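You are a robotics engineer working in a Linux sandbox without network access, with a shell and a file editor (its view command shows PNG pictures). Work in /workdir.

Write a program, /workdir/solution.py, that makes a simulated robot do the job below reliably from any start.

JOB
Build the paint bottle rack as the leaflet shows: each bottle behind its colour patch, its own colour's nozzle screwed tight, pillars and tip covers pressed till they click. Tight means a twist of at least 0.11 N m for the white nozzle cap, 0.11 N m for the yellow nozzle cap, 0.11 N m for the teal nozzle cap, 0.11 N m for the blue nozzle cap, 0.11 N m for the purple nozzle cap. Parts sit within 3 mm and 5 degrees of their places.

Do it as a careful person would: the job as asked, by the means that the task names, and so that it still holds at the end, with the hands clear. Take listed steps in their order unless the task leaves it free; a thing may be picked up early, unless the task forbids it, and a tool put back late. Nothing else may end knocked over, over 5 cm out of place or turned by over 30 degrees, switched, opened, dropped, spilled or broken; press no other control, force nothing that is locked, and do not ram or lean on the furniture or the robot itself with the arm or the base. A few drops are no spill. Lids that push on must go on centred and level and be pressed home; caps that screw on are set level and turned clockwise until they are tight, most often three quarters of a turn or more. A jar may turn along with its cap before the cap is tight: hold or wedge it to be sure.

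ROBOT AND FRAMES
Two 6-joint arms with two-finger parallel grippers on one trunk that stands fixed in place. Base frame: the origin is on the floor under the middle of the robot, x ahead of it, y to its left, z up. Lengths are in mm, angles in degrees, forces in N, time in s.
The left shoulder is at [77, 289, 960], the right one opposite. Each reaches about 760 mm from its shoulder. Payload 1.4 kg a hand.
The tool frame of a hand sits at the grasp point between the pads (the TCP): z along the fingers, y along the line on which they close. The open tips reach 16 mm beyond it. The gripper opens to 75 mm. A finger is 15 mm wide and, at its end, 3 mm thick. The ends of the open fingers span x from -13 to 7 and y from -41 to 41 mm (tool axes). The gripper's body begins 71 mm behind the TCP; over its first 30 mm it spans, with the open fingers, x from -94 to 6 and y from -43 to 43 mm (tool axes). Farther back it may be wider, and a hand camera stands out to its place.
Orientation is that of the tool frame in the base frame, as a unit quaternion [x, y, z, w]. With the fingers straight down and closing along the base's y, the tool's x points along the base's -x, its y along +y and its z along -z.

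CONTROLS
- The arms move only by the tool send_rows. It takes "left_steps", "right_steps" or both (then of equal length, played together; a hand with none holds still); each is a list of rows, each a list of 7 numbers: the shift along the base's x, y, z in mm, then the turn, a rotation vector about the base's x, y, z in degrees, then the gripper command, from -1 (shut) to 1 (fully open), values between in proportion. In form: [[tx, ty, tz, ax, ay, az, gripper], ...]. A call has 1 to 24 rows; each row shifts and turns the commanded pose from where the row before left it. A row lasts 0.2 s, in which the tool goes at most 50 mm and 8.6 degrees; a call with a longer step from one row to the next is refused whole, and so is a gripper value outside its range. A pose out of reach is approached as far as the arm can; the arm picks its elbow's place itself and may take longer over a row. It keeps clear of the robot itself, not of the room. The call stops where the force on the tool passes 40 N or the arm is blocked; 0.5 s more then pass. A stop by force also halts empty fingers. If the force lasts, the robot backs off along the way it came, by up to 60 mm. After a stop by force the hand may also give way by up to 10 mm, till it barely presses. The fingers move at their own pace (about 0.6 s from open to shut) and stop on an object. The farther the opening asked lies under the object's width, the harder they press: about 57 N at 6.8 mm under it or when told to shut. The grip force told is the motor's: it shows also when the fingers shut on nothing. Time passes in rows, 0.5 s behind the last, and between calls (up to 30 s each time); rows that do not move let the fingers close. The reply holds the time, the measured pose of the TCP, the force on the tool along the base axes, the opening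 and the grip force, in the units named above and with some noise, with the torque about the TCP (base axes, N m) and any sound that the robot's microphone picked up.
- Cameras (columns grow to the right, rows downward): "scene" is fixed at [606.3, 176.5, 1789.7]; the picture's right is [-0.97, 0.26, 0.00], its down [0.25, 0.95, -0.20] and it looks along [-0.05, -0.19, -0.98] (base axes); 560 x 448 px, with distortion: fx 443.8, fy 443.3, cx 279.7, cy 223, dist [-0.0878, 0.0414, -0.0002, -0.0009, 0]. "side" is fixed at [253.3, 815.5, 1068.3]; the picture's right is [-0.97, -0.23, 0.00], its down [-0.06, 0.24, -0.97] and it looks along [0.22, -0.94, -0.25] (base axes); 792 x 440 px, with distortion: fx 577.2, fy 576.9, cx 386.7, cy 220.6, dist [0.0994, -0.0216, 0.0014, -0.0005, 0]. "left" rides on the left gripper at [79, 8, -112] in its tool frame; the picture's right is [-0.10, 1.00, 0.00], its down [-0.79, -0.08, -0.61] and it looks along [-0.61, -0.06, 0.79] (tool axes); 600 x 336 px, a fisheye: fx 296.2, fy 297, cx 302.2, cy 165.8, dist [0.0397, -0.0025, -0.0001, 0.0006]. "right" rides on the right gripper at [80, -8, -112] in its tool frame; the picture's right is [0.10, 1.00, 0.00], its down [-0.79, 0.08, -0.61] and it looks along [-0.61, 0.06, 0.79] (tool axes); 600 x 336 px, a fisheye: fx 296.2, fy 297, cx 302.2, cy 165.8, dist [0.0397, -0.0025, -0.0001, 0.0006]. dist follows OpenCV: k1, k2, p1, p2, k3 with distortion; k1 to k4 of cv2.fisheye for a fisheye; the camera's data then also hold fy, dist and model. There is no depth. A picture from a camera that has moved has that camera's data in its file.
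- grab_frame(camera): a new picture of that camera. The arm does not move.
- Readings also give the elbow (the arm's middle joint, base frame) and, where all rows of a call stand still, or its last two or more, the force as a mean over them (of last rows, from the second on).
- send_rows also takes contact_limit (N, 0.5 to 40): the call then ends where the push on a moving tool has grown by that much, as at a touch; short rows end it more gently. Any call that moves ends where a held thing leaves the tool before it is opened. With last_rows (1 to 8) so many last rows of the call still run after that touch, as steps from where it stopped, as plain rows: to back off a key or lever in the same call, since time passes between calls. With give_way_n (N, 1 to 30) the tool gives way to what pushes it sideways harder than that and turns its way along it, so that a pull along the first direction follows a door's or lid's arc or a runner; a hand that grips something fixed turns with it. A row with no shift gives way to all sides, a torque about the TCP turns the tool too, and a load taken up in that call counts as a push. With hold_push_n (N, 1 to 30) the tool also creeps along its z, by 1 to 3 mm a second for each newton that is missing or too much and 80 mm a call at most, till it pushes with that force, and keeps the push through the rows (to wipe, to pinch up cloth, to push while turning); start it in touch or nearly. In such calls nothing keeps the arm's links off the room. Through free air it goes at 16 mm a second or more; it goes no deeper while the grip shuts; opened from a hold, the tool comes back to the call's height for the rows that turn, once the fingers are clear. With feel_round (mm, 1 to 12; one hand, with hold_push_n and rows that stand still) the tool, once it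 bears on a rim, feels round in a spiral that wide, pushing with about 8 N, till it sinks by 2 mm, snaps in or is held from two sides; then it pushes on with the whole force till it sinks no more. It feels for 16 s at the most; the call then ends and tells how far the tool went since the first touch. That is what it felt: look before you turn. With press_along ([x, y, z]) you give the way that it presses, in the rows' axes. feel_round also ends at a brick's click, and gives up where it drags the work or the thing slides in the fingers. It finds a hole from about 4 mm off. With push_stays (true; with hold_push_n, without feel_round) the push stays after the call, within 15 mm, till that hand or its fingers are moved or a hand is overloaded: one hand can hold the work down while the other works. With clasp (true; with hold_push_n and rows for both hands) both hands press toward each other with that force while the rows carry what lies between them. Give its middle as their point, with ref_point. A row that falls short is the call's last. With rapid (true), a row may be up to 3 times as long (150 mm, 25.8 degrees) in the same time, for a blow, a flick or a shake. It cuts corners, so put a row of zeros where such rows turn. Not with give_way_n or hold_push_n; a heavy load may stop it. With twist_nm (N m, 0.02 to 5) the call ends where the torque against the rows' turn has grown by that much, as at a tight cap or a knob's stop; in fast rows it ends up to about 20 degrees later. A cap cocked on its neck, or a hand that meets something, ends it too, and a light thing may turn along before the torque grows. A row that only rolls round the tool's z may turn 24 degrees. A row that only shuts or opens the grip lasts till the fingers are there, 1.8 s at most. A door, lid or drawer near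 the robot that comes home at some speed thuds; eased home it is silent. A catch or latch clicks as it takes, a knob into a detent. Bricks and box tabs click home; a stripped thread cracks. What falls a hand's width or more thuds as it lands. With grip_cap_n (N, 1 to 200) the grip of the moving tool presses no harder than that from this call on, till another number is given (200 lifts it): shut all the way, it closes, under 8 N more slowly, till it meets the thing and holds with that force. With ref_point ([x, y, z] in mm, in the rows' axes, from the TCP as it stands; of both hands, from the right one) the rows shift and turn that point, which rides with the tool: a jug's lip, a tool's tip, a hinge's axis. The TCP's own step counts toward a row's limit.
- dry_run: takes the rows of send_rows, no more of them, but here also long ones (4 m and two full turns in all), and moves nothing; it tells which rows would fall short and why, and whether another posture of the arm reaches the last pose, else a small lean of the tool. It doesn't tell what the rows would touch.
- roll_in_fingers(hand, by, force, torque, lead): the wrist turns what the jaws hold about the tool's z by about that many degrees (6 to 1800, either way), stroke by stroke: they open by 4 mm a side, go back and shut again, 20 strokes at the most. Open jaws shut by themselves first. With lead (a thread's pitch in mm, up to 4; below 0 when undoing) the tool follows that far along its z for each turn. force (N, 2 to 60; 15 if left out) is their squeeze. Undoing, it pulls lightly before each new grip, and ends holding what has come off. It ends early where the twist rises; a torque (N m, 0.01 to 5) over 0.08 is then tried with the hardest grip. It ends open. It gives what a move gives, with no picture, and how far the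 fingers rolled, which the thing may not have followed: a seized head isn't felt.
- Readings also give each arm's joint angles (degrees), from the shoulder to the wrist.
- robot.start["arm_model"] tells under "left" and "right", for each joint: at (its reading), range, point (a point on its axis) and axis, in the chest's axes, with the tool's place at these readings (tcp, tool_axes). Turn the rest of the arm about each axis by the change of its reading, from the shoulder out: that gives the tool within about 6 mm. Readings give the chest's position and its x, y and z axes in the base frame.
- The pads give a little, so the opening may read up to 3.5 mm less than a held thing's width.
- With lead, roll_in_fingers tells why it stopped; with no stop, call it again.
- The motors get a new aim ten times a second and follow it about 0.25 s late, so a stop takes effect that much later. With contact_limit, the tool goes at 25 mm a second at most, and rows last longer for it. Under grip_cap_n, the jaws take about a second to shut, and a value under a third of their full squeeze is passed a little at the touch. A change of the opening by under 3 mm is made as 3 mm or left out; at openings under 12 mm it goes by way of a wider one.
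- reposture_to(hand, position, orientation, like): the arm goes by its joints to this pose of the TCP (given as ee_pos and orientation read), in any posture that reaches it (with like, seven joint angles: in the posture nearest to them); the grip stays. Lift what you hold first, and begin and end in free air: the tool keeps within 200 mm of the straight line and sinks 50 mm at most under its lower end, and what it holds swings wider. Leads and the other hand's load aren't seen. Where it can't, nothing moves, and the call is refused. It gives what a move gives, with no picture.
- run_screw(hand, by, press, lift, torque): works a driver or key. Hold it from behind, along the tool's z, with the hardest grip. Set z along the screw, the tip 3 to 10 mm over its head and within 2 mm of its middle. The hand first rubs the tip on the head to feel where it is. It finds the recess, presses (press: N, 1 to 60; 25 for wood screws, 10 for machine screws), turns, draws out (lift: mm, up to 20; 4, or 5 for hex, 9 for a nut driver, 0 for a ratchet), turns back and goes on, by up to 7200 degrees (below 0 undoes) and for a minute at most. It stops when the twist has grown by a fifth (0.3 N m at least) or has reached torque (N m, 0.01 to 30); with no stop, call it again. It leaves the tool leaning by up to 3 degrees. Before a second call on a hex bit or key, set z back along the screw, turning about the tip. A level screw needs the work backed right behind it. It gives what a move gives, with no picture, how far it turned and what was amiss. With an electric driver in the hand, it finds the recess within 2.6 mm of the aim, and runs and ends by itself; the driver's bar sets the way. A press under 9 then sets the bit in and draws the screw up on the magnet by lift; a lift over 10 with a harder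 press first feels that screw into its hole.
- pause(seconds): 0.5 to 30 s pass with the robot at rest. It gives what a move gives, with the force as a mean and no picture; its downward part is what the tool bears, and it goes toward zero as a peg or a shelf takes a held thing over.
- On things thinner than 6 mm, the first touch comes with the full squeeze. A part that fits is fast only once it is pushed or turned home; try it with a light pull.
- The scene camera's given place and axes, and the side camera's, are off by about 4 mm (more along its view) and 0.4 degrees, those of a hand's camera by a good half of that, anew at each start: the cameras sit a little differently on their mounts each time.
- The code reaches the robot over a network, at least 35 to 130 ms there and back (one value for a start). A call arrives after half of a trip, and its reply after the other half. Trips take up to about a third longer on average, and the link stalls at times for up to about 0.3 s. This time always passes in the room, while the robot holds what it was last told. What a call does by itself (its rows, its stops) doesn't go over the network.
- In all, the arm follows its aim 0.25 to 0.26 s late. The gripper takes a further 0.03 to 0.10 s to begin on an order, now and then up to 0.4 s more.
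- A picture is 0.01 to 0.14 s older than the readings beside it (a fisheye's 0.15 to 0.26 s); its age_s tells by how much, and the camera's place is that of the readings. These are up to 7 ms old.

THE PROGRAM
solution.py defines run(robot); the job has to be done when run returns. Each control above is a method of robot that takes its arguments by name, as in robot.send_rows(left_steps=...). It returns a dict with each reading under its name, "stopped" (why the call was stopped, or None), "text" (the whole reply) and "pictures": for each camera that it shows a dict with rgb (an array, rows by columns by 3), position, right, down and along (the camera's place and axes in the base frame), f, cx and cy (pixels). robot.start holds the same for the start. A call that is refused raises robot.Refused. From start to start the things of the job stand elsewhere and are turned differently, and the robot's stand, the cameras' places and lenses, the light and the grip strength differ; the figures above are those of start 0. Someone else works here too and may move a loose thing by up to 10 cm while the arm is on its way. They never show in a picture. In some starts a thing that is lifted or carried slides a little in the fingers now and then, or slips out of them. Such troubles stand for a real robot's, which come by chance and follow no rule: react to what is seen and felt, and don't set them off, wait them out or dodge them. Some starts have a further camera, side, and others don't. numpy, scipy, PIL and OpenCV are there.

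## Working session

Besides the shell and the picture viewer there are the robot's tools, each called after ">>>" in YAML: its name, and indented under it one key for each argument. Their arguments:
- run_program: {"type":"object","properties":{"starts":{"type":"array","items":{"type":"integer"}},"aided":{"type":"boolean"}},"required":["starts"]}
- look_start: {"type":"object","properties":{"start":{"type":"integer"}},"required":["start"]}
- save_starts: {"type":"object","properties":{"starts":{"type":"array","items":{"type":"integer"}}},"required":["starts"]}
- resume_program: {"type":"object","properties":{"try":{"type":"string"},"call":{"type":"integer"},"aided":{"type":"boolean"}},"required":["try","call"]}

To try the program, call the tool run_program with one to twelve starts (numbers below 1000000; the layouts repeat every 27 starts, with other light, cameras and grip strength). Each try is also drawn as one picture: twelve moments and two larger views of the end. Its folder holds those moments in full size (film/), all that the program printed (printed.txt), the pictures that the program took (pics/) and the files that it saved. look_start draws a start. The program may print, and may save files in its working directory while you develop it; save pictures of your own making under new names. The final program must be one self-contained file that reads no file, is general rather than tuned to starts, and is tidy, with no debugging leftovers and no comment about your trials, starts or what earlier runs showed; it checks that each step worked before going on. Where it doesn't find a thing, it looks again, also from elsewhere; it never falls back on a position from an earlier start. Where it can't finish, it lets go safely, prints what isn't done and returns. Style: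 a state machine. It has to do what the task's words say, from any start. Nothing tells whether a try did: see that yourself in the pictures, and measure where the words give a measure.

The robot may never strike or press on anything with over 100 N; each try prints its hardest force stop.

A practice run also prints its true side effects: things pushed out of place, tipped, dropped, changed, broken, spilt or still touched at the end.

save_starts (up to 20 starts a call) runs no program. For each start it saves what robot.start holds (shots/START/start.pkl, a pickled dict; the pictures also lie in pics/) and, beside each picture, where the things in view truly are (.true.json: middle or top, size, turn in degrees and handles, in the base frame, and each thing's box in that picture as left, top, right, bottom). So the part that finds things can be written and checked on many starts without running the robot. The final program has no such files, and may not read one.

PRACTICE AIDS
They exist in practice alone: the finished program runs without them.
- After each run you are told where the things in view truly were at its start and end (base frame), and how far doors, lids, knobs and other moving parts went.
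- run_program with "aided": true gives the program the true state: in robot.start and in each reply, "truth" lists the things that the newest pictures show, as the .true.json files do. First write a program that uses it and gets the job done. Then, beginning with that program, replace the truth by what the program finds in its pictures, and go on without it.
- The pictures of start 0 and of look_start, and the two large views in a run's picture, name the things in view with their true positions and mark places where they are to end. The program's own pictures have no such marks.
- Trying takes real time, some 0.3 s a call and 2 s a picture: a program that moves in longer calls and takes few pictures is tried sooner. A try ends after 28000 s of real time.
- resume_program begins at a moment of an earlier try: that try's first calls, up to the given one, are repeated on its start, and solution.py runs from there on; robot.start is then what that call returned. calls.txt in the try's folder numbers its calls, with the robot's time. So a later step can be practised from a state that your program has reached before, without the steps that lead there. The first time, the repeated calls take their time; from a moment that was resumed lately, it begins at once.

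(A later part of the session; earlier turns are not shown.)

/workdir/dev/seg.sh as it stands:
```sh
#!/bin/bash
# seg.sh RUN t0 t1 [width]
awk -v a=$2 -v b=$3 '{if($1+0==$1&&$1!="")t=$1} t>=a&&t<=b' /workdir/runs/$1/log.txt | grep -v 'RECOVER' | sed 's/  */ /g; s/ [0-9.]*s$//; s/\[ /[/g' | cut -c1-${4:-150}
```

>>> run_program:
  starts: [58,66,77,68,60,63,80,55]

```text
start 58: the program ran to its end; ended at 2379 s after 1593 calls; force stops 0; side effects: none; picture: runs/033_start58/film.png
truly, at the start (base frame, mm): rack deck middle [289.0, -27.0, 738.0], turned -87.0 degrees; white square bottle middle [293.0, 188.0, 774.0], turned 87.0 degrees; yellow square bottle middle [382.0, 175.0, 774.0], turned -177.0 degrees; teal square bottle middle [317.0, 282.0, 774.0], turned 105.0 degrees; blue square bottle middle [530.0, 219.0, 774.0], turned -90.0 degrees; purple square bottle middle [446.0, 191.0, 774.0], turned -62.0 degrees; rack pillar middle [380.0, 77.0, 729.0], turned -55.0 degrees; rack pillar middle [397.0, -26.0, 747.0], turned -77.0 degrees; rack pillar middle [382.0, -113.0, 729.0], turned -33.0 degrees; rack pillar middle [391.0, -184.0, 747.0], turned -81.0 degrees; white nozzle cap middle [670.0, -298.0, 735.0], turned 8.0 degrees; white tip cover middle [543.0, -283.0, 729.0], turned -100.0 degrees; yellow nozzle cap middle [393.0, -259.0, 735.0], turned 87.0 degrees; yellow tip cover middle [446.0, -280.0, 729.0], turned -83.0 degrees; teal nozzle cap middle [485.0, -381.0, 735.0], turned -20.0 degrees; teal tip cover middle [319.0, -315.0, 729.0], turned -76.0 degrees
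truly, at the end (base frame, mm): rack deck middle [489.0, -29.0, 788.0], turned -90.0 degrees; white square bottle middle [490.0, 90.0, 796.0], turned -180.0 degrees; yellow square bottle middle [489.0, 30.0, 796.0], turned 180.0 degrees; teal square bottle middle [490.0, -30.0, 796.0], turned 180.0 degrees; blue square bottle middle [489.0, -89.0, 796.0], turned -90.0 degrees; purple square bottle middle [490.0, -150.0, 796.0], turned -90.0 degrees; rack pillar middle [472.0, -191.0, 769.0], turned 107.0 degrees; rack pillar middle [508.0, 131.0, 769.0], turned -78.0 degrees; rack pillar middle [472.0, 131.0, 769.0], turned 169.0 degrees; rack pillar middle [508.0, -191.0, 769.0], turned -82.0 degrees; white nozzle cap middle [490.0, 90.0, 859.0], turned 46.0 degrees; white tip cover middle [490.0, 90.0, 877.0], turned -61.0 degrees; yellow nozzle cap middle [489.0, 30.0, 859.0], turned 34.0 degrees; yellow tip cover middle [489.0, 30.0, 877.0], turned -43.0 degrees; teal nozzle cap middle [490.0, -30.0, 859.0], turned 31.0 degrees; teal tip cover middle [490.0, -30.0, 877.0], turned -70.0 degrees

start 66: the program ran to its end; ended at 2111 s after 1490 calls; force stops 0; side effects: none; picture: runs/033_start66/film.png
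truly, at the start (base frame, mm): rack deck middle [288.0, -42.0, 738.0], turned -92.0 degrees; white square bottle middle [303.0, 186.0, 774.0], turned -79.0 degrees; yellow square bottle middle [370.0, 192.0, 774.0], turned 116.0 degrees; teal square bottle middle [287.0, 262.0, 774.0], turned -111.0 degrees; blue square bottle middle [481.0, 209.0, 774.0], turned -70.0 degrees; purple square bottle middle [383.0, 296.0, 774.0], turned 28.0 degrees; rack pillar middle [373.0, 122.0, 729.0], turned 0.0 degrees; rack pillar middle [391.0, 66.0, 747.0], turned -86.0 degrees; rack pillar middle [389.0, -36.0, 729.0], turned 66.0 degrees; rack pillar middle [368.0, -238.0, 729.0], turned 31.0 degrees; white nozzle cap middle [605.0, -355.0, 735.0], turned 67.0 degrees; white tip cover middle [387.0, -288.0, 727.0], turned -29.0 degrees; yellow nozzle cap middle [393.0, -162.0, 735.0], turned -34.0 degrees; yellow tip cover middle [571.0, -289.0, 729.0], turned -64.0 degrees; teal nozzle cap middle [273.0, -361.0, 735.0], turned 26.0 degrees; teal tip cover middle [435.0, -280.0, 729.0], turned -100.0 degrees
truly, at the end (base frame, mm): rack deck middle [490.0, -30.0, 788.0], turned -90.0 degrees; white square bottle middle [490.0, 90.0, 796.0], turned 1.0 degrees; yellow square bottle middle [490.0, 30.0, 796.0], turned 180.0 degrees; teal square bottle middle [490.0, -30.0, 796.0], turned -180.0 degrees; blue square bottle middle [490.0, -90.0, 796.0], turned -90.0 degrees; purple square bottle middle [491.0, -150.0, 796.0], turned 0.0 degrees; rack pillar middle [472.0, -191.0, 769.0], turned 176.0 degrees; rack pillar middle [508.0, 131.0, 769.0], turned -86.0 degrees; rack pillar middle [472.0, 131.0, 769.0], turned -124.0 degrees; rack pillar middle [508.0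, -191.0, 769.0], turned -153.0 degrees; white nozzle cap middle [490.0, 90.0, 859.0], turned 63.0 degrees; white tip cover middle [490.0, 90.0, 877.0], turned -137.0 degrees; yellow nozzle cap middle [490.0, 30.0, 859.0], turned 54.0 degrees; yellow tip cover middle [490.0, 30.0, 877.0], turned -26.0 degrees; teal nozzle cap middle [490.0, -30.0, 859.0], turned 31.0 degrees; teal tip cover middle [490.0, -30.0, 877.0], turned -70.0 degrees

start 77: the program ran to its end; ended at 2493 s after 1664 calls; force stops 0; side effects: none; picture: runs/033_start77/film.png
truly, at the start (base frame, mm): rack deck middle [385.0, 58.0, 738.0], turned -84.0 degrees; white square bottle middle [377.0, 316.0, 774.0], turned -66.0 degrees; yellow square bottle middle [481.0, 271.0, 774.0], turned -48.0 degrees; teal square bottle middle [373.0, 394.0, 774.0], turned -82.0 degrees; blue square bottle middle [670.0, 338.0, 774.0], turned -64.0 degrees; purple square bottle middle [568.0, 391.0, 774.0], turned 42.0 degrees; rack pillar middle [471.0, 156.0, 747.0], turned -108.0 degrees; rack pillar middle [485.0, 36.0, 747.0], turned -73.0 degrees; rack pillar middle [488.0, 90.0, 729.0], turned -150.0 degrees; rack pillar middle [474.0, -111.0, 747.0], turned -80.0 degrees; white nozzle cap middle [607.0, -170.0, 735.0], turned -80.0 degrees; white tip cover middle [662.0, -239.0, 729.0], turned -86.0 degrees; yellow nozzle cap middle [501.0, -172.0, 735.0], turned 33.0 degrees; yellow tip cover middle [732.0, -229.0, 729.0], turned -94.0 degrees; teal nozzle cap middle [785.0, -234.0, 735.0], turned -83.0 degrees; teal tip cover middle [430.0, -186.0, 727.0], turned -156.0 degrees
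truly, at the end (base frame, mm): rack deck middle [589.0, 70.0, 788.0], turned -90.0 degrees; white square bottle middle [591.0, 190.0, 796.0], turned -90.0 degrees; yellow square bottle middle [590.0, 130.0, 796.0], turned -90.0 degrees; teal square bottle middle [590.0, 71.0, 796.0], turned -90.0 degrees; blue square bottle middle [591.0, 10.0, 796.0], turned -90.0 degrees; purple square bottle middle [590.0, -50.0, 796.0], turned 0.0 degrees; rack pillar middle [572.0, 231.0, 769.0], turned -94.0 degrees; rack pillar middle [608.0, 231.0, 769.0], turned -28.0 degrees; rack pillar middle [572.0, -91.0, 769.0], turned 65.0 degrees; rack pillar middle [608.0, -91.0, 769.0], turned -88.0 degrees; white nozzle cap middle [591.0, 190.0, 859.0], turned 3.0 degrees; white tip cover middle [591.0, 190.0, 877.0], turned -52.0 degrees; yellow nozzle cap middle [590.0, 130.0, 859.0], turned -31.0 degrees; yellow tip cover middle [590.0, 130.0, 877.0], turned -58.0 degrees; teal nozzle cap middle [590.0, 71.0, 859.0], turned 13.0 degrees; teal tip cover middle [590.0, 71.0, 877.0], turned -129.0 degrees

start 68: the program ran to its end; ended at 2700 s after 1817 calls; force stops 0; side effects: none; picture: runs/033_start68/film.png
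truly, at the start (base frame, mm): rack deck middle [386.0, -96.0, 738.0], turned -86.0 degrees; white square bottle middle [393.0, 168.0, 774.0], turned -98.0 degrees; yellow square bottle middle [471.0, 192.0, 774.0], turned -77.0 degrees; teal square bottle middle [380.0, 234.0, 774.0], turned -71.0 degrees; blue square bottle middle [554.0, 188.0, 774.0], turned -99.0 degrees; purple square bottle middle [510.0, 266.0, 774.0], turned -70.0 degrees; rack pillar middle [484.0, 50.0, 729.0], turned 27.0 degrees; rack pillar middle [473.0, -25.0, 729.0], turned -107.0 degrees; rack pillar middle [475.0, -105.0, 729.0], turned 174.0 degrees; rack pillar middle [496.0, -226.0, 747.0], turned -106.0 degrees; white nozzle cap middle [387.0, -323.0, 735.0], turned 99.0 degrees; white tip cover middle [641.0, -389.0, 729.0], turned -60.0 degrees; yellow nozzle cap middle [445.0, -333.0, 735.0], turned 78.0 degrees; yellow tip cover middle [588.0, -292.0, 727.0], turned -4.0 degrees; teal nozzle cap middle [457.0, -428.0, 735.0], turned -142.0 degrees; teal tip cover middle [517.0, -433.0, 729.0], turned -80.0 degrees
truly, at the end (base frame, mm): rack deck middle [589.0, -80.0, 788.0], turned -90.0 degrees; white square bottle middle [590.0, 40.0, 796.0], turned -90.0 degrees; yellow square bottle middle [590.0, -20.0, 796.0], turned -90.0 degrees; teal square bottle middle [590.0, -80.0, 796.0], turned -90.0 degrees; blue square bottle middle [590.0, -140.0, 796.0], turned 180.0 degrees; purple square bottle middle [590.0, -200.0, 796.0], turned 180.0 degrees; rack pillar middle [572.0, 81.0, 769.0], turned 158.0 degrees; rack pillar middle [571.0, -241.0, 769.0], turned -114.0 degrees; rack pillar middle [607.0, -241.0, 769.0], turned -84.0 degrees; rack pillar middle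 [608.0, 81.0, 769.0], turned -46.0 degrees; white nozzle cap middle [590.0, 40.0, 859.0], turned 31.0 degrees; white tip cover middle [590.0, 40.0, 877.0], turned 0.0 degrees; yellow nozzle cap middle [590.0, -20.0, 859.0], turned 24.0 degrees; yellow tip cover middle [590.0, -20.0, 877.0], turned -81.0 degrees; teal nozzle cap middle [590.0, -80.0, 859.0], turned 21.0 degrees; teal tip cover middle [590.0, -80.0, 877.0], turned -45.0 degrees

start 60: the program ran to its end; ended at 2256 s after 1594 calls; force stops 0; side effects: none; picture: runs/033_start60/film.png
truly, at the start (base frame, mm): rack deck middle [331.0, -68.0, 738.0], turned -90.0 degrees; white square bottle middle [332.0, 201.0, 774.0], turned 125.0 degrees; yellow square bottle middle [450.0, 213.0, 774.0], turned -104.0 degrees; teal square bottle middle [335.0, 276.0, 774.0], turned -73.0 degrees; blue square bottle middle [542.0, 212.0, 774.0], turned -104.0 degrees; purple square bottle middle [479.0, 303.0, 774.0], turned -110.0 degrees; rack pillar middle [401.0, 67.0, 747.0], turned -59.0 degrees; rack pillar middle [439.0, -23.0, 729.0], turned -28.0 degrees; rack pillar middle [397.0, -74.0, 747.0], turned -102.0 degrees; rack pillar middle [430.0, -154.0, 729.0], turned 178.0 degrees; white nozzle cap middle [683.0, -323.0, 735.0], turned -155.0 degrees; white tip cover middle [498.0, -358.0, 729.0], turned -126.0 degrees; yellow nozzle cap middle [423.0, -255.0, 735.0], turned 5.0 degrees; yellow tip cover middle [549.0, -237.0, 727.0], turned -23.0 degrees; teal nozzle cap middle [355.0, -385.0, 735.0], turned 75.0 degrees; teal tip cover middle [377.0, -335.0, 729.0], turned -79.0 degrees
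truly, at the end (base frame, mm): rack deck middle [539.0, -30.0, 788.0], turned -90.0 degrees; white square bottle middle [540.0, 91.0, 796.0], turned 90.0 degrees; yellow square bottle middle [540.0, 30.0, 796.0], turned -90.0 degrees; teal square bottle middle [539.0, -30.0, 796.0], turned -90.0 degrees; blue square bottle middle [540.0, -90.0, 796.0], turned -90.0 degrees; purple square bottle middle [539.0, -150.0, 796.0], turned -179.0 degrees; rack pillar middle [558.0, -191.0, 769.0], turned -89.0 degrees; rack pillar middle [522.0, -191.0, 769.0], turned -124.0 degrees; rack pillar middle [558.0, 131.0, 769.0], turned -62.0 degrees; rack pillar middle [522.0, 131.0, 769.0], turned -136.0 degrees; white nozzle cap middle [540.0, 91.0, 859.0], turned -4.0 degrees; white tip cover middle [540.0, 91.0, 877.0], turned -85.0 degrees; yellow nozzle cap middle [540.0, 30.0, 859.0], turned -41.0 degrees; yellow tip cover middle [540.0, 30.0, 877.0], turned -131.0 degrees; teal nozzle cap middle [539.0, -30.0, 859.0], turned 44.0 degrees; teal tip cover middle [539.0, -30.0, 877.0], turned -50.0 degrees

start 63: the program ran to its end; ended at 2832 s after 1660 calls; force stops 0; side effects: br yellow on the floor; picture: runs/033_start63/film.png
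truly, at the start (base frame, mm): rack deck middle [390.0, 59.0, 738.0], turned -89.0 degrees; white square bottle middle [372.0, 301.0, 774.0], turned -5.0 degrees; yellow square bottle middle [602.0, 378.0, 774.0], turned -123.0 degrees; teal square bottle middle [456.0, 321.0, 774.0], turned -81.0 degrees; blue square bottle middle [582.0, 303.0, 774.0], turned -88.0 degrees; purple square bottle middle [522.0, 293.0, 774.0], turned -81.0 degrees; rack pillar middle [486.0, 190.0, 729.0], turned -108.0 degrees; rack pillar middle [464.0, 86.0, 729.0], turned 64.0 degrees; rack pillar middle [479.0, 10.0, 747.0], turned -102.0 degrees; rack pillar middle [467.0, -46.0, 729.0], turned 64.0 degrees; white nozzle cap middle [590.0, -170.0, 735.0], turned 40.0 degrees; white tip cover middle [415.0, -197.0, 729.0], turned -100.0 degrees; yellow nozzle cap middle [472.0, -180.0, 735.0], turned -1.0 degrees; yellow tip cover middle [481.0, -135.0, 727.0], turned 98.0 degrees; teal nozzle cap middle [682.0, -168.0, 735.0], turned 84.0 degrees; teal tip cover middle [417.0, -158.0, 729.0], turned -98.0 degrees
truly, at the end (base frame, mm): rack deck middle [589.0, 71.0, 788.0], turned -90.0 degrees; white square bottle middle [372.0, 301.0, 774.0], turned -5.0 degrees; yellow square bottle middle [338.0, 604.0, 20.0], turned -131.0 degrees; teal square bottle middle [456.0, 321.0, 774.0], turned -81.0 degrees; blue square bottle middle [588.0, 297.0, 747.0], turned -96.0 degrees; purple square bottle middle [522.0, 293.0, 774.0], turned -81.0 degrees; rack pillar middle [607.0, -91.0, 769.0], turned -97.0 degrees; rack pillar middle [571.0, -91.0, 769.0], turned 106.0 degrees; rack pillar middle [608.0, 231.0, 769.0], turned -76.0 degrees; rack pillar middle [572.0,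 231.0, 769.0], turned -146.0 degrees; white nozzle cap middle [590.0, -170.0, 735.0], turned 40.0 degrees; white tip cover middle [415.0, -197.0, 729.0], turned -100.0 degrees; yellow nozzle cap middle [472.0, -180.0, 735.0], turned -1.0 degrees; yellow tip cover middle [481.0, -135.0, 727.0], turned 98.0 degrees; teal nozzle cap middle [682.0, -168.0, 735.0], turned 84.0 degrees; teal tip cover middle [417.0, -158.0, 729.0], turned -98.0 degrees

start 80: the program ran to its end; ended at 1548 s after 1127 calls; force stops 31, the hardest at 45 N; side effects: none; picture: runs/033_start80/film.png
truly, at the start (base frame, mm): rack deck middle [329.0, 60.0, 738.0], turned -90.0 degrees; white square bottle middle [357.0, 298.0, 774.0], turned -70.0 degrees; yellow square bottle middle [434.0, 312.0, 774.0], turned -116.0 degrees; teal square bottle middle [323.0, 382.0, 774.0], turned -82.0 degrees; blue square bottle middle [571.0, 359.0, 774.0], turned -115.0 degrees; purple square bottle middle [417.0, 387.0, 774.0], turned -107.0 degrees; rack pillar middle [414.0, 228.0, 729.0], turned -151.0 degrees; rack pillar middle [442.0, 127.0, 747.0], turned -95.0 degrees; rack pillar middle [424.0, 48.0, 729.0], turned -64.0 degrees; rack pillar middle [426.0, -69.0, 729.0], turned -127.0 degrees; white nozzle cap middle [390.0, -156.0, 735.0], turned -50.0 degrees; white tip cover middle [477.0, -189.0, 727.0], turned -139.0 degrees; yellow nozzle cap middle [775.0, -225.0, 735.0], turned 14.0 degrees; yellow tip cover middle [596.0, -159.0, 729.0], turned -91.0 degrees; teal nozzle cap middle [637.0, -269.0, 735.0], turned 58.0 degrees; teal tip cover middle [511.0, -271.0, 729.0], turned -95.0 degrees
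truly, at the end (base frame, mm): rack deck middle [540.0, 71.0, 788.0], turned -90.0 degrees; white square bottle middle [540.0, 191.0, 796.0], turned -90.0 degrees; yellow square bottle middle [539.0, 131.0, 796.0], turned 180.0 degrees; teal square bottle middle [539.0, 70.0, 796.0], turned -90.0 degrees; blue square bottle middle [541.0, 11.0, 796.0], turned -89.0 degrees; purple square bottle middle [540.0, -49.0, 796.0], turned -89.0 degrees; rack pillar middle [522.0, -91.0, 769.0], turned -65.0 degrees; rack pillar middle [558.0, 231.0, 769.0], turned -65.0 degrees; rack pillar middle [522.0, 231.0, 769.0], turned -121.0 degrees; rack pillar middle [558.0, -91.0, 769.0], turned -65.0 degrees; white nozzle cap middle [540.0, 191.0, 859.0], turned 45.0 degrees; white tip cover middle [477.0, -189.0, 727.0], turned -139.0 degrees; yellow nozzle cap middle [775.0, -225.0, 735.0], turned 14.0 degrees; yellow tip cover middle [596.0, -159.0, 729.0], turned -91.0 degrees; teal nozzle cap middle [656.0, -259.0, 731.0], turned 9.0 degrees; teal tip cover middle [511.0, -271.0, 729.0], turned -95.0 degrees

start 55: the program ran to its end; ended at 2235 s after 1544 calls; force stops 0; side effects: none; picture: runs/033_start55/film.png
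truly, at the start (base frame, mm): rack deck middle [279.0, -17.0, 738.0], turned -91.0 degrees; white square bottle middle [269.0, 293.0, 774.0], turned -124.0 degrees; yellow square bottle middle [360.0, 334.0, 774.0], turned -119.0 degrees; teal square bottle middle [287.0, 365.0, 774.0], turned -70.0 degrees; blue square bottle middle [568.0, 347.0, 774.0], turned -67.0 degrees; purple square bottle middle [449.0, 396.0, 774.0], turned -153.0 degrees; rack pillar middle [367.0, 177.0, 729.0], turned -175.0 degrees; rack pillar middle [366.0, 118.0, 729.0], turned 33.0 degrees; rack pillar middle [373.0, -25.0, 729.0], turned 20.0 degrees; rack pillar middle [384.0, -114.0, 729.0], turned 105.0 degrees; white nozzle cap middle [549.0, -288.0, 735.0], turned -132.0 degrees; white tip cover middle [547.0, -206.0, 727.0], turned -74.0 degrees; yellow nozzle cap middle [491.0, -161.0, 735.0], turned -90.0 degrees; yellow tip cover middle [587.0, -169.0, 729.0], turned -89.0 degrees; teal nozzle cap middle [717.0, -187.0, 735.0], turned 9.0 degrees; teal tip cover middle [344.0, -117.0, 729.0], turned -76.0 degrees
truly, at the end (base frame, mm): rack deck middle [489.0, 71.0, 788.0], turned -90.0 degrees; white square bottle middle [489.0, 190.0, 796.0], turned -180.0 degrees; yellow square bottle middle [489.0, 130.0, 796.0], turned -90.0 degrees; teal square bottle middle [489.0, 70.0, 796.0], turned -90.0 degrees; blue square bottle middle [490.0, 10.0, 796.0], turned -90.0 degrees; purple square bottle middle [490.0, -50.0, 796.0], turned -180.0 degrees; rack pillar middle [508.0, -91.0, 769.0], turned -80.0 degrees; rack pillar middle [472.0, -91.0, 769.0], turned 140.0 degrees; rack pillar middle [471.0, 231.0, 769.0], turned -118.0 degrees; rack pillar middle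 [507.0, 231.0, 769.0], turned -129.0 degrees; white nozzle cap middle [489.0, 190.0, 859.0], turned -4.0 degrees; white tip cover middle [489.0, 190.0, 877.0], turned -130.0 degrees; yellow nozzle cap middle [489.0, 130.0, 859.0], turned 44.0 degrees; yellow tip cover middle [489.0, 130.0, 877.0], turned -59.0 degrees; teal nozzle cap middle [489.0, 70.0, 859.0], turned 25.0 degrees; teal tip cover middle [489.0, 70.0, 877.0], turned -65.0 degrees
```

```bash
cd /workdir; for s in runs/033_*; do echo "== $s"; grep "^[a-z_]*:\|Not done\|built\|Traceback" $s/log.txt | cut -c1-200 | uniq -c; grep -c "PRESS_AGAIN\|MAKE_ROOM" $s/log.txt; tail -1 $s/log.txt; done
```

```text
== runs/033_start55
      1 take: the teal bottle has slipped from the fingers
      1 The rack is built.
0
 2235 END cpu 199
== runs/033_start58
      1 take: the purple cap is not as it was
      1 The rack is built.
0
 2379 END cpu 225
== runs/033_start60
      1 take: the yellow cap is not as it was
      1 The rack is built.
0
 2256 END cpu 269
== runs/033_start63
      1 survey: the blue bottle is nowhere to be seen
     12 find: the yellow bottle is nowhere to be seen
      1 Not done: the white bottle is not fitted; the yellow bottle is not fitted; the teal bottle is not fitted; the blue bottle is not fitted; the purple bottle is not fitted; the white cap is not fitted; t
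0
 2832 END cpu 741
== runs/033_start66
      1 The rack is built.
0
 2110 END cpu 272
== runs/033_start68
      6 take: the yellow cover is not as it was
      1 The rack is built.
0
 2700 END cpu 345
== runs/033_start77
      1 set_down: stopped in row 19 (left hand): the held thing left the tool; the commanded pose is now the measured one
      1 take: the purple cover is not as it was
      1 The rack is built.
0
 2493 END cpu 285
== runs/033_start80
      1 take: the yellow bottle has slipped from the fingers
      1 take: the teal cap is not as it was
      1 take: stopped in row 19 (right hand): the arm was blocked (hand on something outside); the commanded pose is now the measured one
      1 recover: stopped in row 4 (right hand): the force on the tool passed its limit at 40 N (the readings are from after the stop); the commanded pose is now the measured one
      1 recover: stopped in row 5 (right hand): the force on the tool passed its limit at 40 N (the readings are from after the stop); the commanded pose is now the measured one
      1 recover: stopped in row 6 (right hand): the force on the tool passed its limit at 40 N (the readings are from after the stop); the commanded pose is now the measured one
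      4 recover: stopped in row 5 (right hand): the force on the tool passed its limit at 40 N (the readings are from after the stop); the commanded pose is now the measured one
      1 recover: stopped in row 6 (right hand): the force on the tool passed its limit at 40 N (the readings are from after the stop); the commanded pose is now the measured one
      2 recover: stopped in row 5 (right hand): the force on the tool passed its limit at 40 N (the readings are from after the stop); the commanded pose is now the measured one
      1 Not done: the yellow cap is not fitted; the teal cap is not fitted; the purple cap is not fitted; the white cover is not fitted; the yellow cover is not fitted; the teal cover is not fitted; the blue 
1
 1548 END cpu 215
```

```bash
cd /workdir; dev/seg.sh 033_start63 0 260 170 | head -90
```

```text
 0 SURVEY pillar cpu 0 
 2 resync left
 4 resync right
 13 #1 seen 1 bas:206/216 [0. 0.2 0.4]
 19 #2 seen 1 bas:156/156 [-2.4 2.9 0.7]
 26 #3 seen 1 bas:314/326 [-0.4 0.6 -0.8]
 32 #4 seen 1 bas:304/318 [0.9 -2.2 -0.3]
 38 #5 seen 1 bas:237/240 [-0.3 1.3 0.7]
 45 #6 seen 1 bas:286/300 [1.2 0. -0.4]
 51 #7 seen 1 bas:233/246 [0.5 -0.6 -0. ]
 56 #8 seen 1 bas:255/262 [-1.1 -0.1 -0.7]
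 63 #9 seen 1 bas:268/277 [0.1 -0.8 0. ]
 76 #10 seen 1 bas:L248/257 [0.9 0.1 0. ]
 83 #11 seen 1 bas:307/328 [2. -0.8 5.9]
 89 #12 seen 1 bas:318/331 [1.1 -1.4 -0.8]
 97 #13 seen 1 bas:177/223 [-1.5 1.8 -2. ]
 104 #14 seen 1 bas:202/216 [0.1 -1.4 0.1]
 111 #15 seen 1 bas:281/311 [0.3 0.1 -0.2]
 116 #16 seen 1 bas:284/311 [-0.1 0.1 -0.9]
 123 #17 seen 1 bas:355/355 [-0.8 3.1 -3.4]
 123 search leaflet True (array([655., 146., 720.]), np.float64(1.0))
 123 search deck True (array([387., 63., 738.]), np.float64(1.0))
 123 search purple bottle False
 123 search blue bottle False
 123 search teal bottle True (array([452., 322., 774.]), np.float64(1.0))
 123 search yellow bottle False
 123 search white bottle True (array([369., 303., 774.]), np.float64(1.0))
 123 search purple bottle True (array([519., 298., 774.]), np.float64(1.0))
 123 search blue bottle False
 123 search yellow bottle False
 123 search pillar True (array([476., 13., 747.]), np.float64(1.0))
 123 search pillar True (array([461., 89., 729.]), np.float64(-0.0))
 123 search pillar True (array([483., 193., 729.]), np.float64(0.0))
 123 search pillar True (array([464., -43., 729.]), np.float64(-0.0))
 123 search purple cap True (array([683., -244., 735.]), np.float64(-0.0))
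 123 search blue cap True (array([499., -282., 735.]), np.float64(0.0))
 123 search teal cap True (array([676., -165., 735.]), np.float64(-0.0))
 123 search yellow cap True (array([469., -177., 735.]), np.float64(-0.0))
 123 search white cap True (array([586., -168., 735.]), np.float64(-0.0))
 123 search purple cover True (array([373., -212., 730.]), np.float64(1.0))
 123 search blue cover True (array([533., -174., 730.]), np.float64(1.0))
 123 search teal cover True (array([414., -155., 730.]), np.float64(1.0))
 123 search yellow cover True (array([478., -133., 727.]), np.float64(-0.0))
 123 search white cover True (array([412., -194., 730.]), np.float64(1.0))
 123 search blue bottle False
 159 #18 seen 9 bas:186/189 [-0.7 -0.7 -0.1] pbot:L69/107 tbot:L73/130 pil:86/87 [0.1 0.1 -0.1]
 165 #19 seen 15 bas:47/53 [-0.1 -0. 0.1] dec:L163/230 wbot:L47/70 pil:33/33 [0.2 0. -0. ] bcap:L61/87
 165 search blue bottle False
 175 #20 seen 9 bas:313/341 [-1.7 -0.4 -0.7] tbot:L83/130 pil:76/82 [-0.1 -0. 0. ] wcap:L28/41
 175 search blue bottle False
 185 #21 seen 15 bas:201/213 [-0.5 0.4 -0.8] dec:L120/175 pbot:L43/72 wbot:L39/44 pil:79/87 [0. 0. -0.1] bcap:L57/87
 185 search blue bottle False
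 195 #22 seen 16 bas:141/162 [0.2 0.6 -0.1] pil:68/85 [-0.1 -0.1 0. ] wcap:L54/65
 195 search blue bottle False
 204 #23 seen 16 bas:33/41 [-0.7 -0.4 -0.3] wbot:L42/69 pil:70/85 [-0.3 -0.2 0.1] pil:L29/44 wcov:L25/36
 204 search blue bottle False
 215 #24 seen 2 bas:119/123 [0. 0.3 -0. ] pbot:L47/60
 215 search blue bottle False
 223 read ['heard: thud']
 226 #25 seen 6 bas:183/226 [-0.9 -1. 0.5] pbot:L63/76 pcap:L47/64 tcap:L60/87
 226 search blue bottle False
 239 #26 seen 17 bas:177/207 [0.3 2.2 -0.4] pbot:L85/103 tbot:L34/49 pil:84/84 [0.2 0.3 0. ] wcap:L58/72
 239 search blue bottle False
 250 #27 seen 5 bas:135/147 [-0.4 -0.1 -0.1]
 250 search blue bottle False
 260 #28 seen 10 bas:234/263 [-0.9 -0.7 -0.3] bcap:L61/85 wcap:L65/85
 260 search blue bottle False
```

View /workdir/runs/033_start63/film.png

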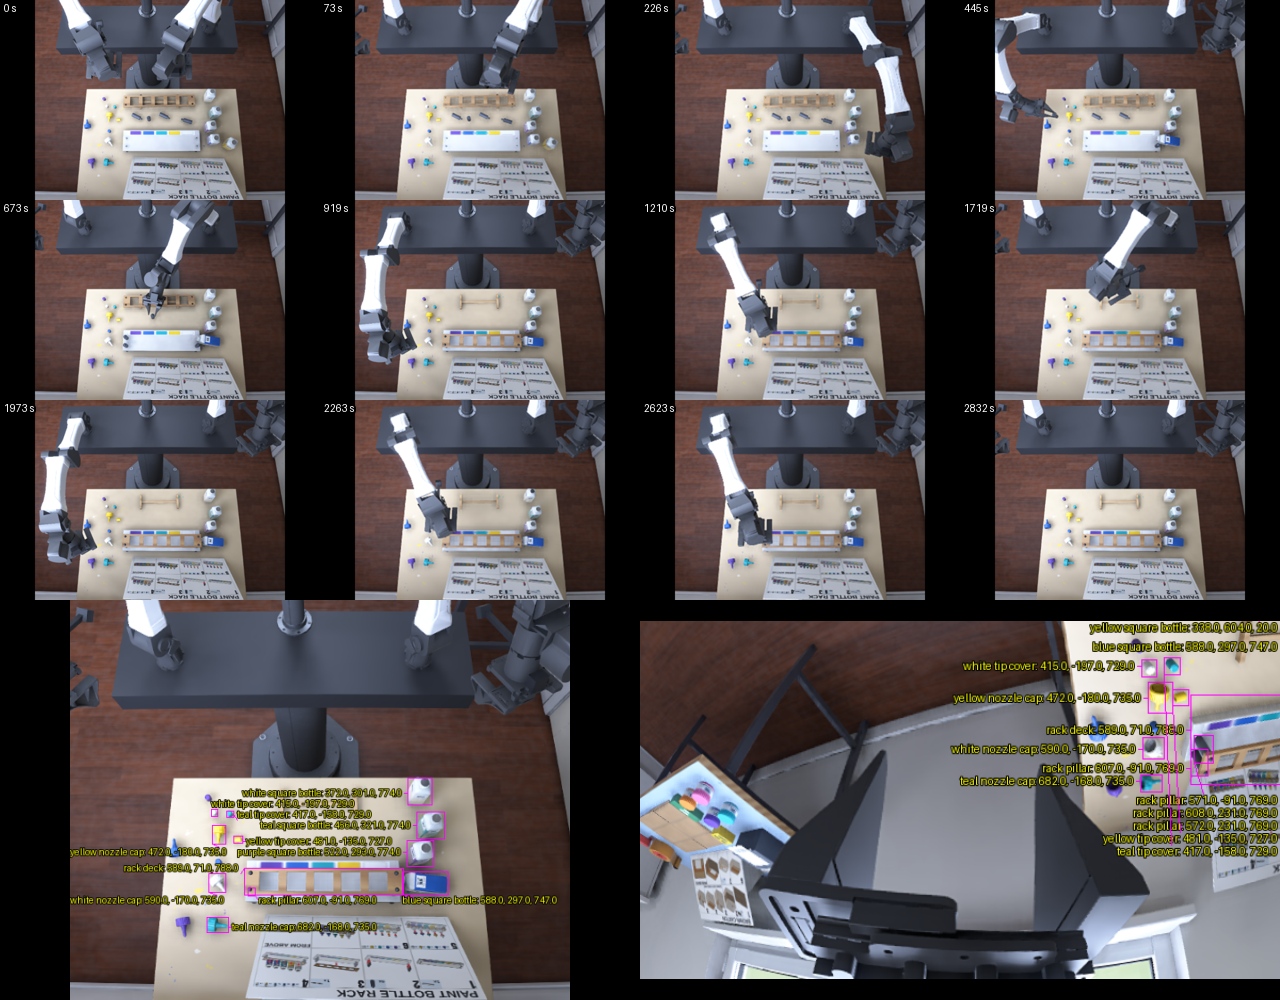

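```bash
cd /workdir; cat dev/vm.py; python dev/vm.py 033_start63 3 0.45 10 11 12 13 14 15 16 17 18 19 20 21
```

```text
# montage of logged views: vm.py run out cols scale n1 n2 ... (optional crop=x0,y0,x1,y1 in doubled pixels)
import sys,glob,cv2,numpy as np
a=sys.argv[1:];crop=[x for x in a if x.startswith('crop=')];a=[x for x in a if not x.startswith('crop=')]
d=glob.glob('/workdir/runs/%s*'%a[0])[0];cols=int(a[1]);sc=float(a[2]);ims=[]
for n in a[3:]:
    im=cv2.imread('%s/v%03d.jpg'%(d,int(n)))
    if crop: x0,y0,x1,y1=map(int,crop[0][5:].split(','));im=im[y0:y1,x0:x1]
    elif ims or im.shape[1]!=1200: im=cv2.resize(im,(1200,672))
    im=cv2.resize(im,None,fx=sc,fy=sc,interpolation=cv2.INTER_AREA if sc<1 else cv2.INTER_CUBIC);cv2.putText(im,n,(4,16),0,.55,(0,255,255),2);ims.append(im)
while len(ims)%cols: ims.append(0*ims[0])
cv2.imwrite('/workdir/dev/v/m.png',np.vstack([np.hstack(ims[i:i+cols]) for i in range(0,len(ims),cols)]))
```

View /workdir/dev/v/m.png

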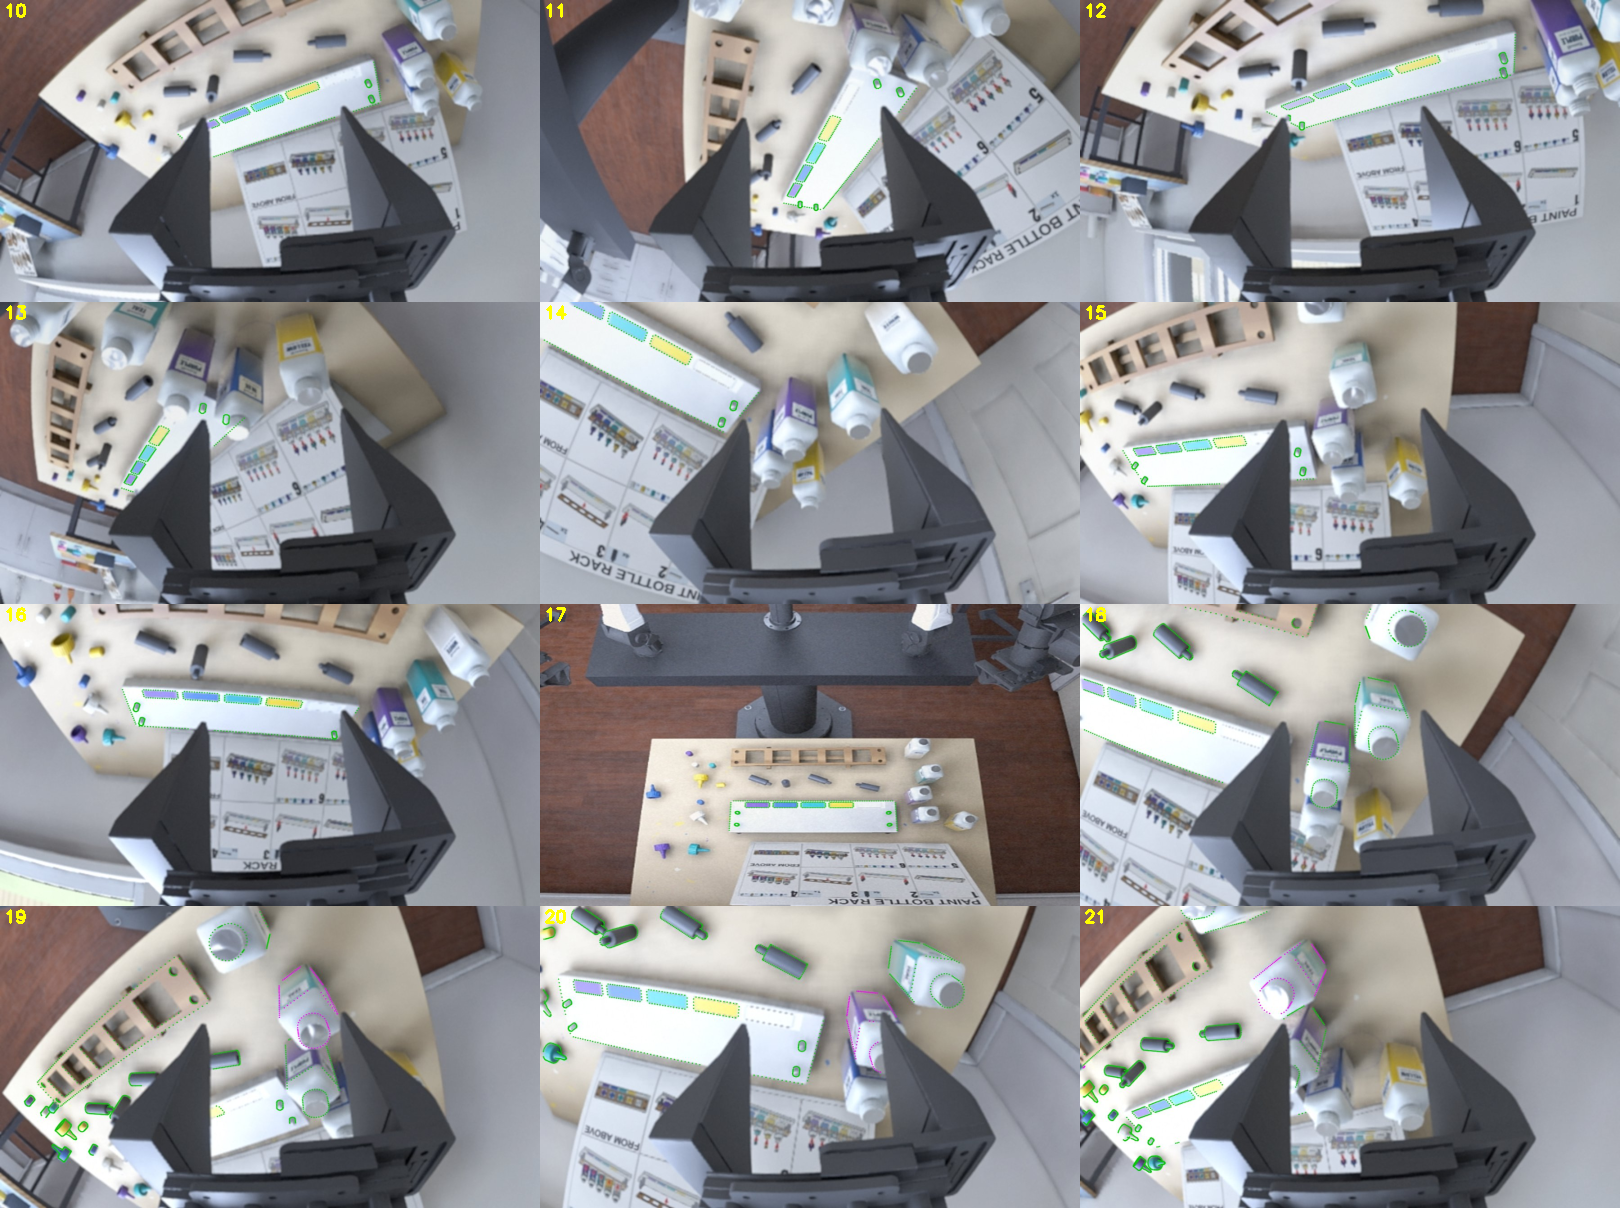

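```bash
cd /workdir; cat dev/src/e_parts.py
```

```text
COLOURS = ("white", "yellow", "teal", "blue", "purple")
PAINT = {"white": (200, 200, 200), "yellow": (195, 165, 30), "teal": (25, 145, 155), "blue": (45, 90, 175),
         "purple": (95, 65, 160), "dark": (55, 55, 62)}
TINTS = COLOURS + ("dark", "wood", "pale", "bare", "hollow")
ANY, SKIP = np.zeros(3), np.full(3, np.nan)
LIGHTER = unit([1, 1, 1])
X, Y = np.eye(3)[:2]

BASE_TOP = 742.6
SLOTS = dict(zip(COLOURS, (120.0, 60.0, 0.0, -60.0, -120.0)))
STUDS = [np.array([x, y, 0.0]) for x in (18, -18) for y in (161, -161)]
PILLAR_BODY = 42.0
DECK_THICK = 8.0


def leaving(colour):
    """The step in colour on leaving a part of this colour for a light background."""
    step = np.array([200, 195, 185]) - PAINT[colour]
    return ANY if colour == "white" else unit(step - 0.8 * step.mean())


class Shape:
    """The edges and colours that a thing shows and the room that it takes, in its own frame.

    A ridge is a row of: point, direction, the normals of the faces on both sides, the way across,
    rounding, and the colour steps expected where it is an outline and where both faces show.
    A flank is a row of: point on an upright axis, radius, slope and the expected colour step.
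    A spot is a row of: point on the surface, its normal and the number of its tint.
    """

    def __init__(self, solids):
        self.solids = solids
        self.ridges, self.flanks, self.spots = np.zeros((0, 22)), np.zeros((0, 8)), np.zeros((0, 7))

    def add_spots(self, tint, xs, ys, zs, normal=UP, copies=1):
        """A grid of spots, and copies of it turned evenly about the upright axis."""
        points = np.array(list(itertools.product(xs, ys, zs)), float)
        for R in about(2, np.arange(copies) * 360 / copies):
            rest = np.tile(np.r_[R @ unit(normal), TINTS.index(tint)], (len(points), 1))
            self.spots = np.vstack([self.spots, np.hstack([points @ R.T, rest])])
        return self

    def add_ridges(self, points, along, face, other, across, rounding=0.0, outline=SKIP, crease=SKIP):
        columns = [np.broadcast_to(c, points.shape) for c in (points, along, face, other, across, outline, crease)]
        self.ridges = np.vstack([self.ridges, np.hstack(columns + [np.full((len(points), 1), rounding)])])

    def add_line(self, a, b, spacing, *faces, **steps):
        a, b = np.array(a, float), np.array(b, float)
        count = max(2, int(np.linalg.norm(b - a) / spacing))
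        self.add_ridges(a + np.outer((np.arange(count) + 0.5) / count, b - a), unit(b - a), *faces, **steps)

    def add_rectangle(self, centre, half, spacing, wall=1, face=UP, trim=1.0, **steps):
        """A level outline: of a block (wall 1), of a hole (wall -1) or of a print (wall 0)."""
        for out, along in ((X, Y), (-X, Y), (Y, X), (-Y, X)):
            middle, end = centre + out * np.r_[half, 0], along * (np.r_[half, 0] - trim)
            self.add_line(middle - end, middle + end, spacing, face, wall * out if wall else face, (wall or 1) * out, **steps)
        return self

    def add_circle(self, centre, radius, face, other, **steps):
        """Faces are given as (outward, upward) normals."""
        frames = about(2, np.arange(0, 360, 360 / int(10 + 2 * radius)))
        face, other = (frames @ unit([f[0], 0, f[1]]) for f in (face, other))
        self.add_ridges(centre + radius * frames[:, :, 0], frames[:, :, 1], face, other, other - face, **steps)

    def add_turned(self, profile, step, centre=np.zeros(3)):
        """A body of revolution from (radius, height) points, bottom first."""
        points = np.array([(0, profile[0][1])] + list(profile) + [(0, profile[-1][1])], float)
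        runs = np.diff(points, axis=0)
        normals = unit(runs[:, ::-1] * [1, -1])
        for i, (radius, z) in enumerate(points[1:-1]):
            if runs[i, 0] * runs[i + 1, 1] - runs[i, 1] * runs[i + 1, 0] > 0:
                self.add_circle(centre + z * UP, radius, normals[i], normals[i + 1], outline=step)
        for start, run in zip(points, runs):
            count = int(round(run[1] / 2))
            for t in (np.arange(count) + 0.5) / max(count, 1):
                radius, z = start + t * run
                self.flanks = np.vstack([self.flanks, np.r_[centre + z * UP, radius, -run[0] / run[1], step]])
        return self

    def add_hollow(self, radius):
        """The dark opening in the underside of a round part."""
        self.add_circle(np.zeros(3), radius, (0, -1), (0, -1), crease=LIGHTER)
        self.ridges[-int(10 + 2 * radius):, 12:15] = unit(self.ridges[-int(10 + 2 * radius):, :3])
        return self.add_spots("hollow", [0.5 * radius], [0], [0], -UP, 8)

    def at(self, pose):
        """The same shape, without its flanks, as part of another frame."""
        shape = Shape([solid.at(pose) for solid in self.solids])
        ways = self.ridges[:, 3:15].reshape(-1, 4, 3) @ pose.R.T
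        shape.ridges = np.hstack([pose(self.ridges[:, :3]), ways.reshape(-1, 12), self.ridges[:, 15:]])
        shape.spots = np.hstack([pose(self.spots[:, :3]), self.spots[:, 3:6] @ pose.R.T, self.spots[:, 6:]])
        return shape

    def edges(self, eye):
        """Points, directions, outward ways and colour steps of the edges that show from the eye."""
        point, along, face, other, across, outline, crease, rounding = np.split(self.ridges, range(3, 22, 3), 1)
        sight = unit(eye - point)
        front, other_front = (face * sight).sum(1) > 0.02, (other * sight).sum(1) > 0.02
        normal = unit(np.cross(along, sight))
        is_outline = (front != other_front)[:, None]
        normal *= np.sign((normal * np.where(is_outline, face + other, across)).sum(1, keepdims=True))
        step = np.where(is_outline, outline, crease)
        rows = [np.hstack([point + rounding * normal, along, normal, step])[(front | other_front) & ~np.isnan(step[:, 0])]]
        centre, radius, slope, step = np.split(self.flanks, (3, 4, 5), 1)
        sight = eye - centre
        cosine = (radius - slope * sight[:, 2:]) / (np.hypot(sight[:, :1], sight[:, 1:2]) + 1e-6)
        level = unit(sight * [1, 1, 0])
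        for side in (-1, 1):
            out = cosine * level + side * np.sqrt(np.maximum(1 - cosine ** 2, 0)) * np.cross(UP, level)
            rows.append(np.hstack([centre + radius * out, unit(UP - slope * out), out, step])[abs(cosine[:, 0]) < 0.98])
        rows = np.vstack(rows)
        for solid in self.solids:
            rows = rows[~solid.hides(rows[:, :3], eye, -0.3)]
        return np.split(rows, (3, 6, 9), 1)


def base_shape():
    shape = Shape([box(-54.7, 39.4, -177, 177, TABLE - BASE_TOP, -0.6)] + [cylinder(3.6, 0, 10, *stud[:2]) for stud in STUDS])
    shape.add_rectangle([-7.65, 0, -2.1], [45.55, 175.55], 5, rounding=2.1, outline=ANY)
    for colour in COLOURS[1:]:
        shape.add_rectangle([-42.85, 1.0013 * SLOTS[colour] + 0.15, -0.2], [8.4, 26.07], 3.5, wall=0, crease=leaving(colour))
        shape.add_spots(colour, [-48, -38], SLOTS[colour] + np.linspace(-22, 22, 4), [0])
    for stud in STUDS:
        shape.add_turned([(3.88, 0), (3.88, 9.93), (2.48, 11.7)], ANY, stud)
    return shape


def deck_shape():
    bars = [box(-29, 29, y + 21.3, y + 38.7, 0, DECK_THICK) for y in (-120, -60, 0, 60)]
    rails = [box(x - 3.85, x + 3.85, -174, 174, 0, DECK_THICK) for x in (-25.15, 25.15)]
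    shape = Shape(bars + rails + [box(-29, 29, y - 16.35, y + 16.35, 0, DECK_THICK) for y in (-157.65, 157.65)])
    top = DECK_THICK * UP
    shape.add_rectangle(top, [28.85, 174.1], 6, outline=unit([-0.5, 0, 1]), crease=-LIGHTER)
    for y in SLOTS.values():
        shape.add_rectangle(top + y * Y, [21.35, 21.35], 6, wall=-1, trim=2, crease=-LIGHTER)
    for stud in STUDS:
        shape.add_circle(top + stud, 4.6, (0, 1), (-1, 0), crease=-LIGHTER)
    shape.add_spots("wood", [-25, 25], range(-120, 121, 30), [DECK_THICK])
    return shape.add_spots("wood", [-10, 10], [26, 34, 86, 94, 147, 158, 169], [DECK_THICK], copies=2)


def pillar_shape():
    shape = Shape([cylinder(8.85, 0, PILLAR_BODY), cylinder(3.92, PILLAR_BODY, 52.3)])
    shape.add_spots("dark", [7.5], [0], np.linspace(2, 40, 5), X, 10).add_spots("dark", [2], [0], [45, 48, 51], X, 5)
    return shape.add_turned([(8.85, 0), (8.85, PILLAR_BODY), (3.92, PILLAR_BODY), (3.92, 51.85), (2.05, 53.8)], LIGHTER)


def cap_shape(colour):
    shape = Shape([cylinder(15.3, 0, 16.1), cylinder(3, 15.6, 40.7)])
    shape.add_spots(colour, [14], [0], [2, 8, 15], X, 14).add_spots(colour, [10], [0], [17], UP, 8)
    shape.add_spots(colour, [1.5], [0], [23, 29, 34, 39], X, 5).add_hollow(12.3)
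    profile = [(15.3, 0), (15.3, 15.8), (13.8, 17.2), (6.2, 17.2), (3.5, 30.3), (3.0, 39.7), (1.3, 42.5)]
    return shape.add_turned(profile, leaving(colour))


def cover_shape(colour):
    shape = Shape([cylinder(6.7, 0, 17.8)])
    shape.add_spots(colour, [5.6], [0], np.linspace(1.3, 17, 4), X, 10).add_spots(colour, [3], [0], [18.2], UP, 8).add_hollow(5.0)
    return shape.add_turned([(6.8, 0), (6.8, 17.1), (4.6, 19.0)], leaving(colour))


def bottle_shape(colour):
    """A square bottle with rounded corners and a coloured label all round it."""
    half, rounding, shoulder = 18.9, 4.9, 86
    shape = Shape([box(-17.7, 17.7, -17.7, 17.7, 0, shoulder + 3), cylinder(11.1, shoulder, 108.7)])
    for a, b in ((X, Y), (Y, -X), (-X, -Y), (-Y, X)):
        corner = (half - rounding) * (a + b)
        shape.add_line(corner + 3 * UP, corner + shoulder * UP, 4, a, b, b - a, rounding=rounding, outline=ANY)
        if colour != "white":
            for z, way in ((78.3, UP), (3, -UP)):
                middle, end = half * a + z * UP, (half - rounding - 1) * b
                shape.add_line(middle - end, middle + end, 3, a, a, way, crease=leaving(colour))
    shape.add_rectangle(4 * UP, [half - 3.6] * 2, 3, face=-UP, trim=4, rounding=3.6, outline=ANY)
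    shape.add_spots("pale" if colour == "white" else colour, [19], [-14, 0, 14], [7, 20, 74], X, 4)
    shape.add_spots("pale", [18], [-13, 0, 13], [87], [1, 0, 1], 4)
    return shape.add_turned([(11.1, 96.2), (11.1, 108.7)], ANY)


def leaflet_shape():
    """The sheet on its stand, known by its outline and by the dark picture of the rack from above."""
    half = 206.6
    face = Shape([box(0, 262, -half, half, -6, 0)])
    face.add_rectangle([131, 0, 0], [131, half], 20, wall=0, crease=ANY)
    face.add_rectangle([56.4, -146.3, 0], [12.1, 45.6], 4, wall=0, crease=LIGHTER)
    face.add_spots("bare", [48, 64], np.linspace(-186, -104, 9), [0]).add_spots("pale", [37, 75], np.linspace(-186, -104, 5), [0])
    face.add_spots("pale", [48, 56, 64], [-201, -196], [0]).add_spots("pale", [12], np.linspace(-200, 200, 9), [0])
    face.add_spots("bare", [12, 24, 36], [-213, 213], [0]).add_spots("pale", [24, 36], [-201, 201], [0])
    shape = face.at(Pose([0, 0, 3.9], about(1, -54.8)))
    shape.solids += [box(8, 40, -half, half, 0, 14), box(40, 125, -half, half, 0, 60)]
    return shape


def fingers_shape():
    """The outline of the open fingers as the hand's camera sees it."""
    shape = Shape([])
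    for side in (Y, -Y):
        outer = np.array([[4.5, 41.55, 14], [6.5, 42.4, -2], [6.5, 47.3, -21]]) * (X + side + UP)
        for a, b in zip(outer, outer[1:]):
            shape.add_line(a, b, 1.5, X, X, side, crease=LIGHTER)
        shape.add_line([-4, 0, 15] + 37.1 * side, [-27, 0, -8] + 38 * side, 2, -side, -side, -X, crease=LIGHTER)
        shape.add_line([5.2, 0, 16] + 38.2 * side, [5.2, 0, 16] + 39.2 * side, 0.2, X, X, UP, crease=LIGHTER)
    return shape
```

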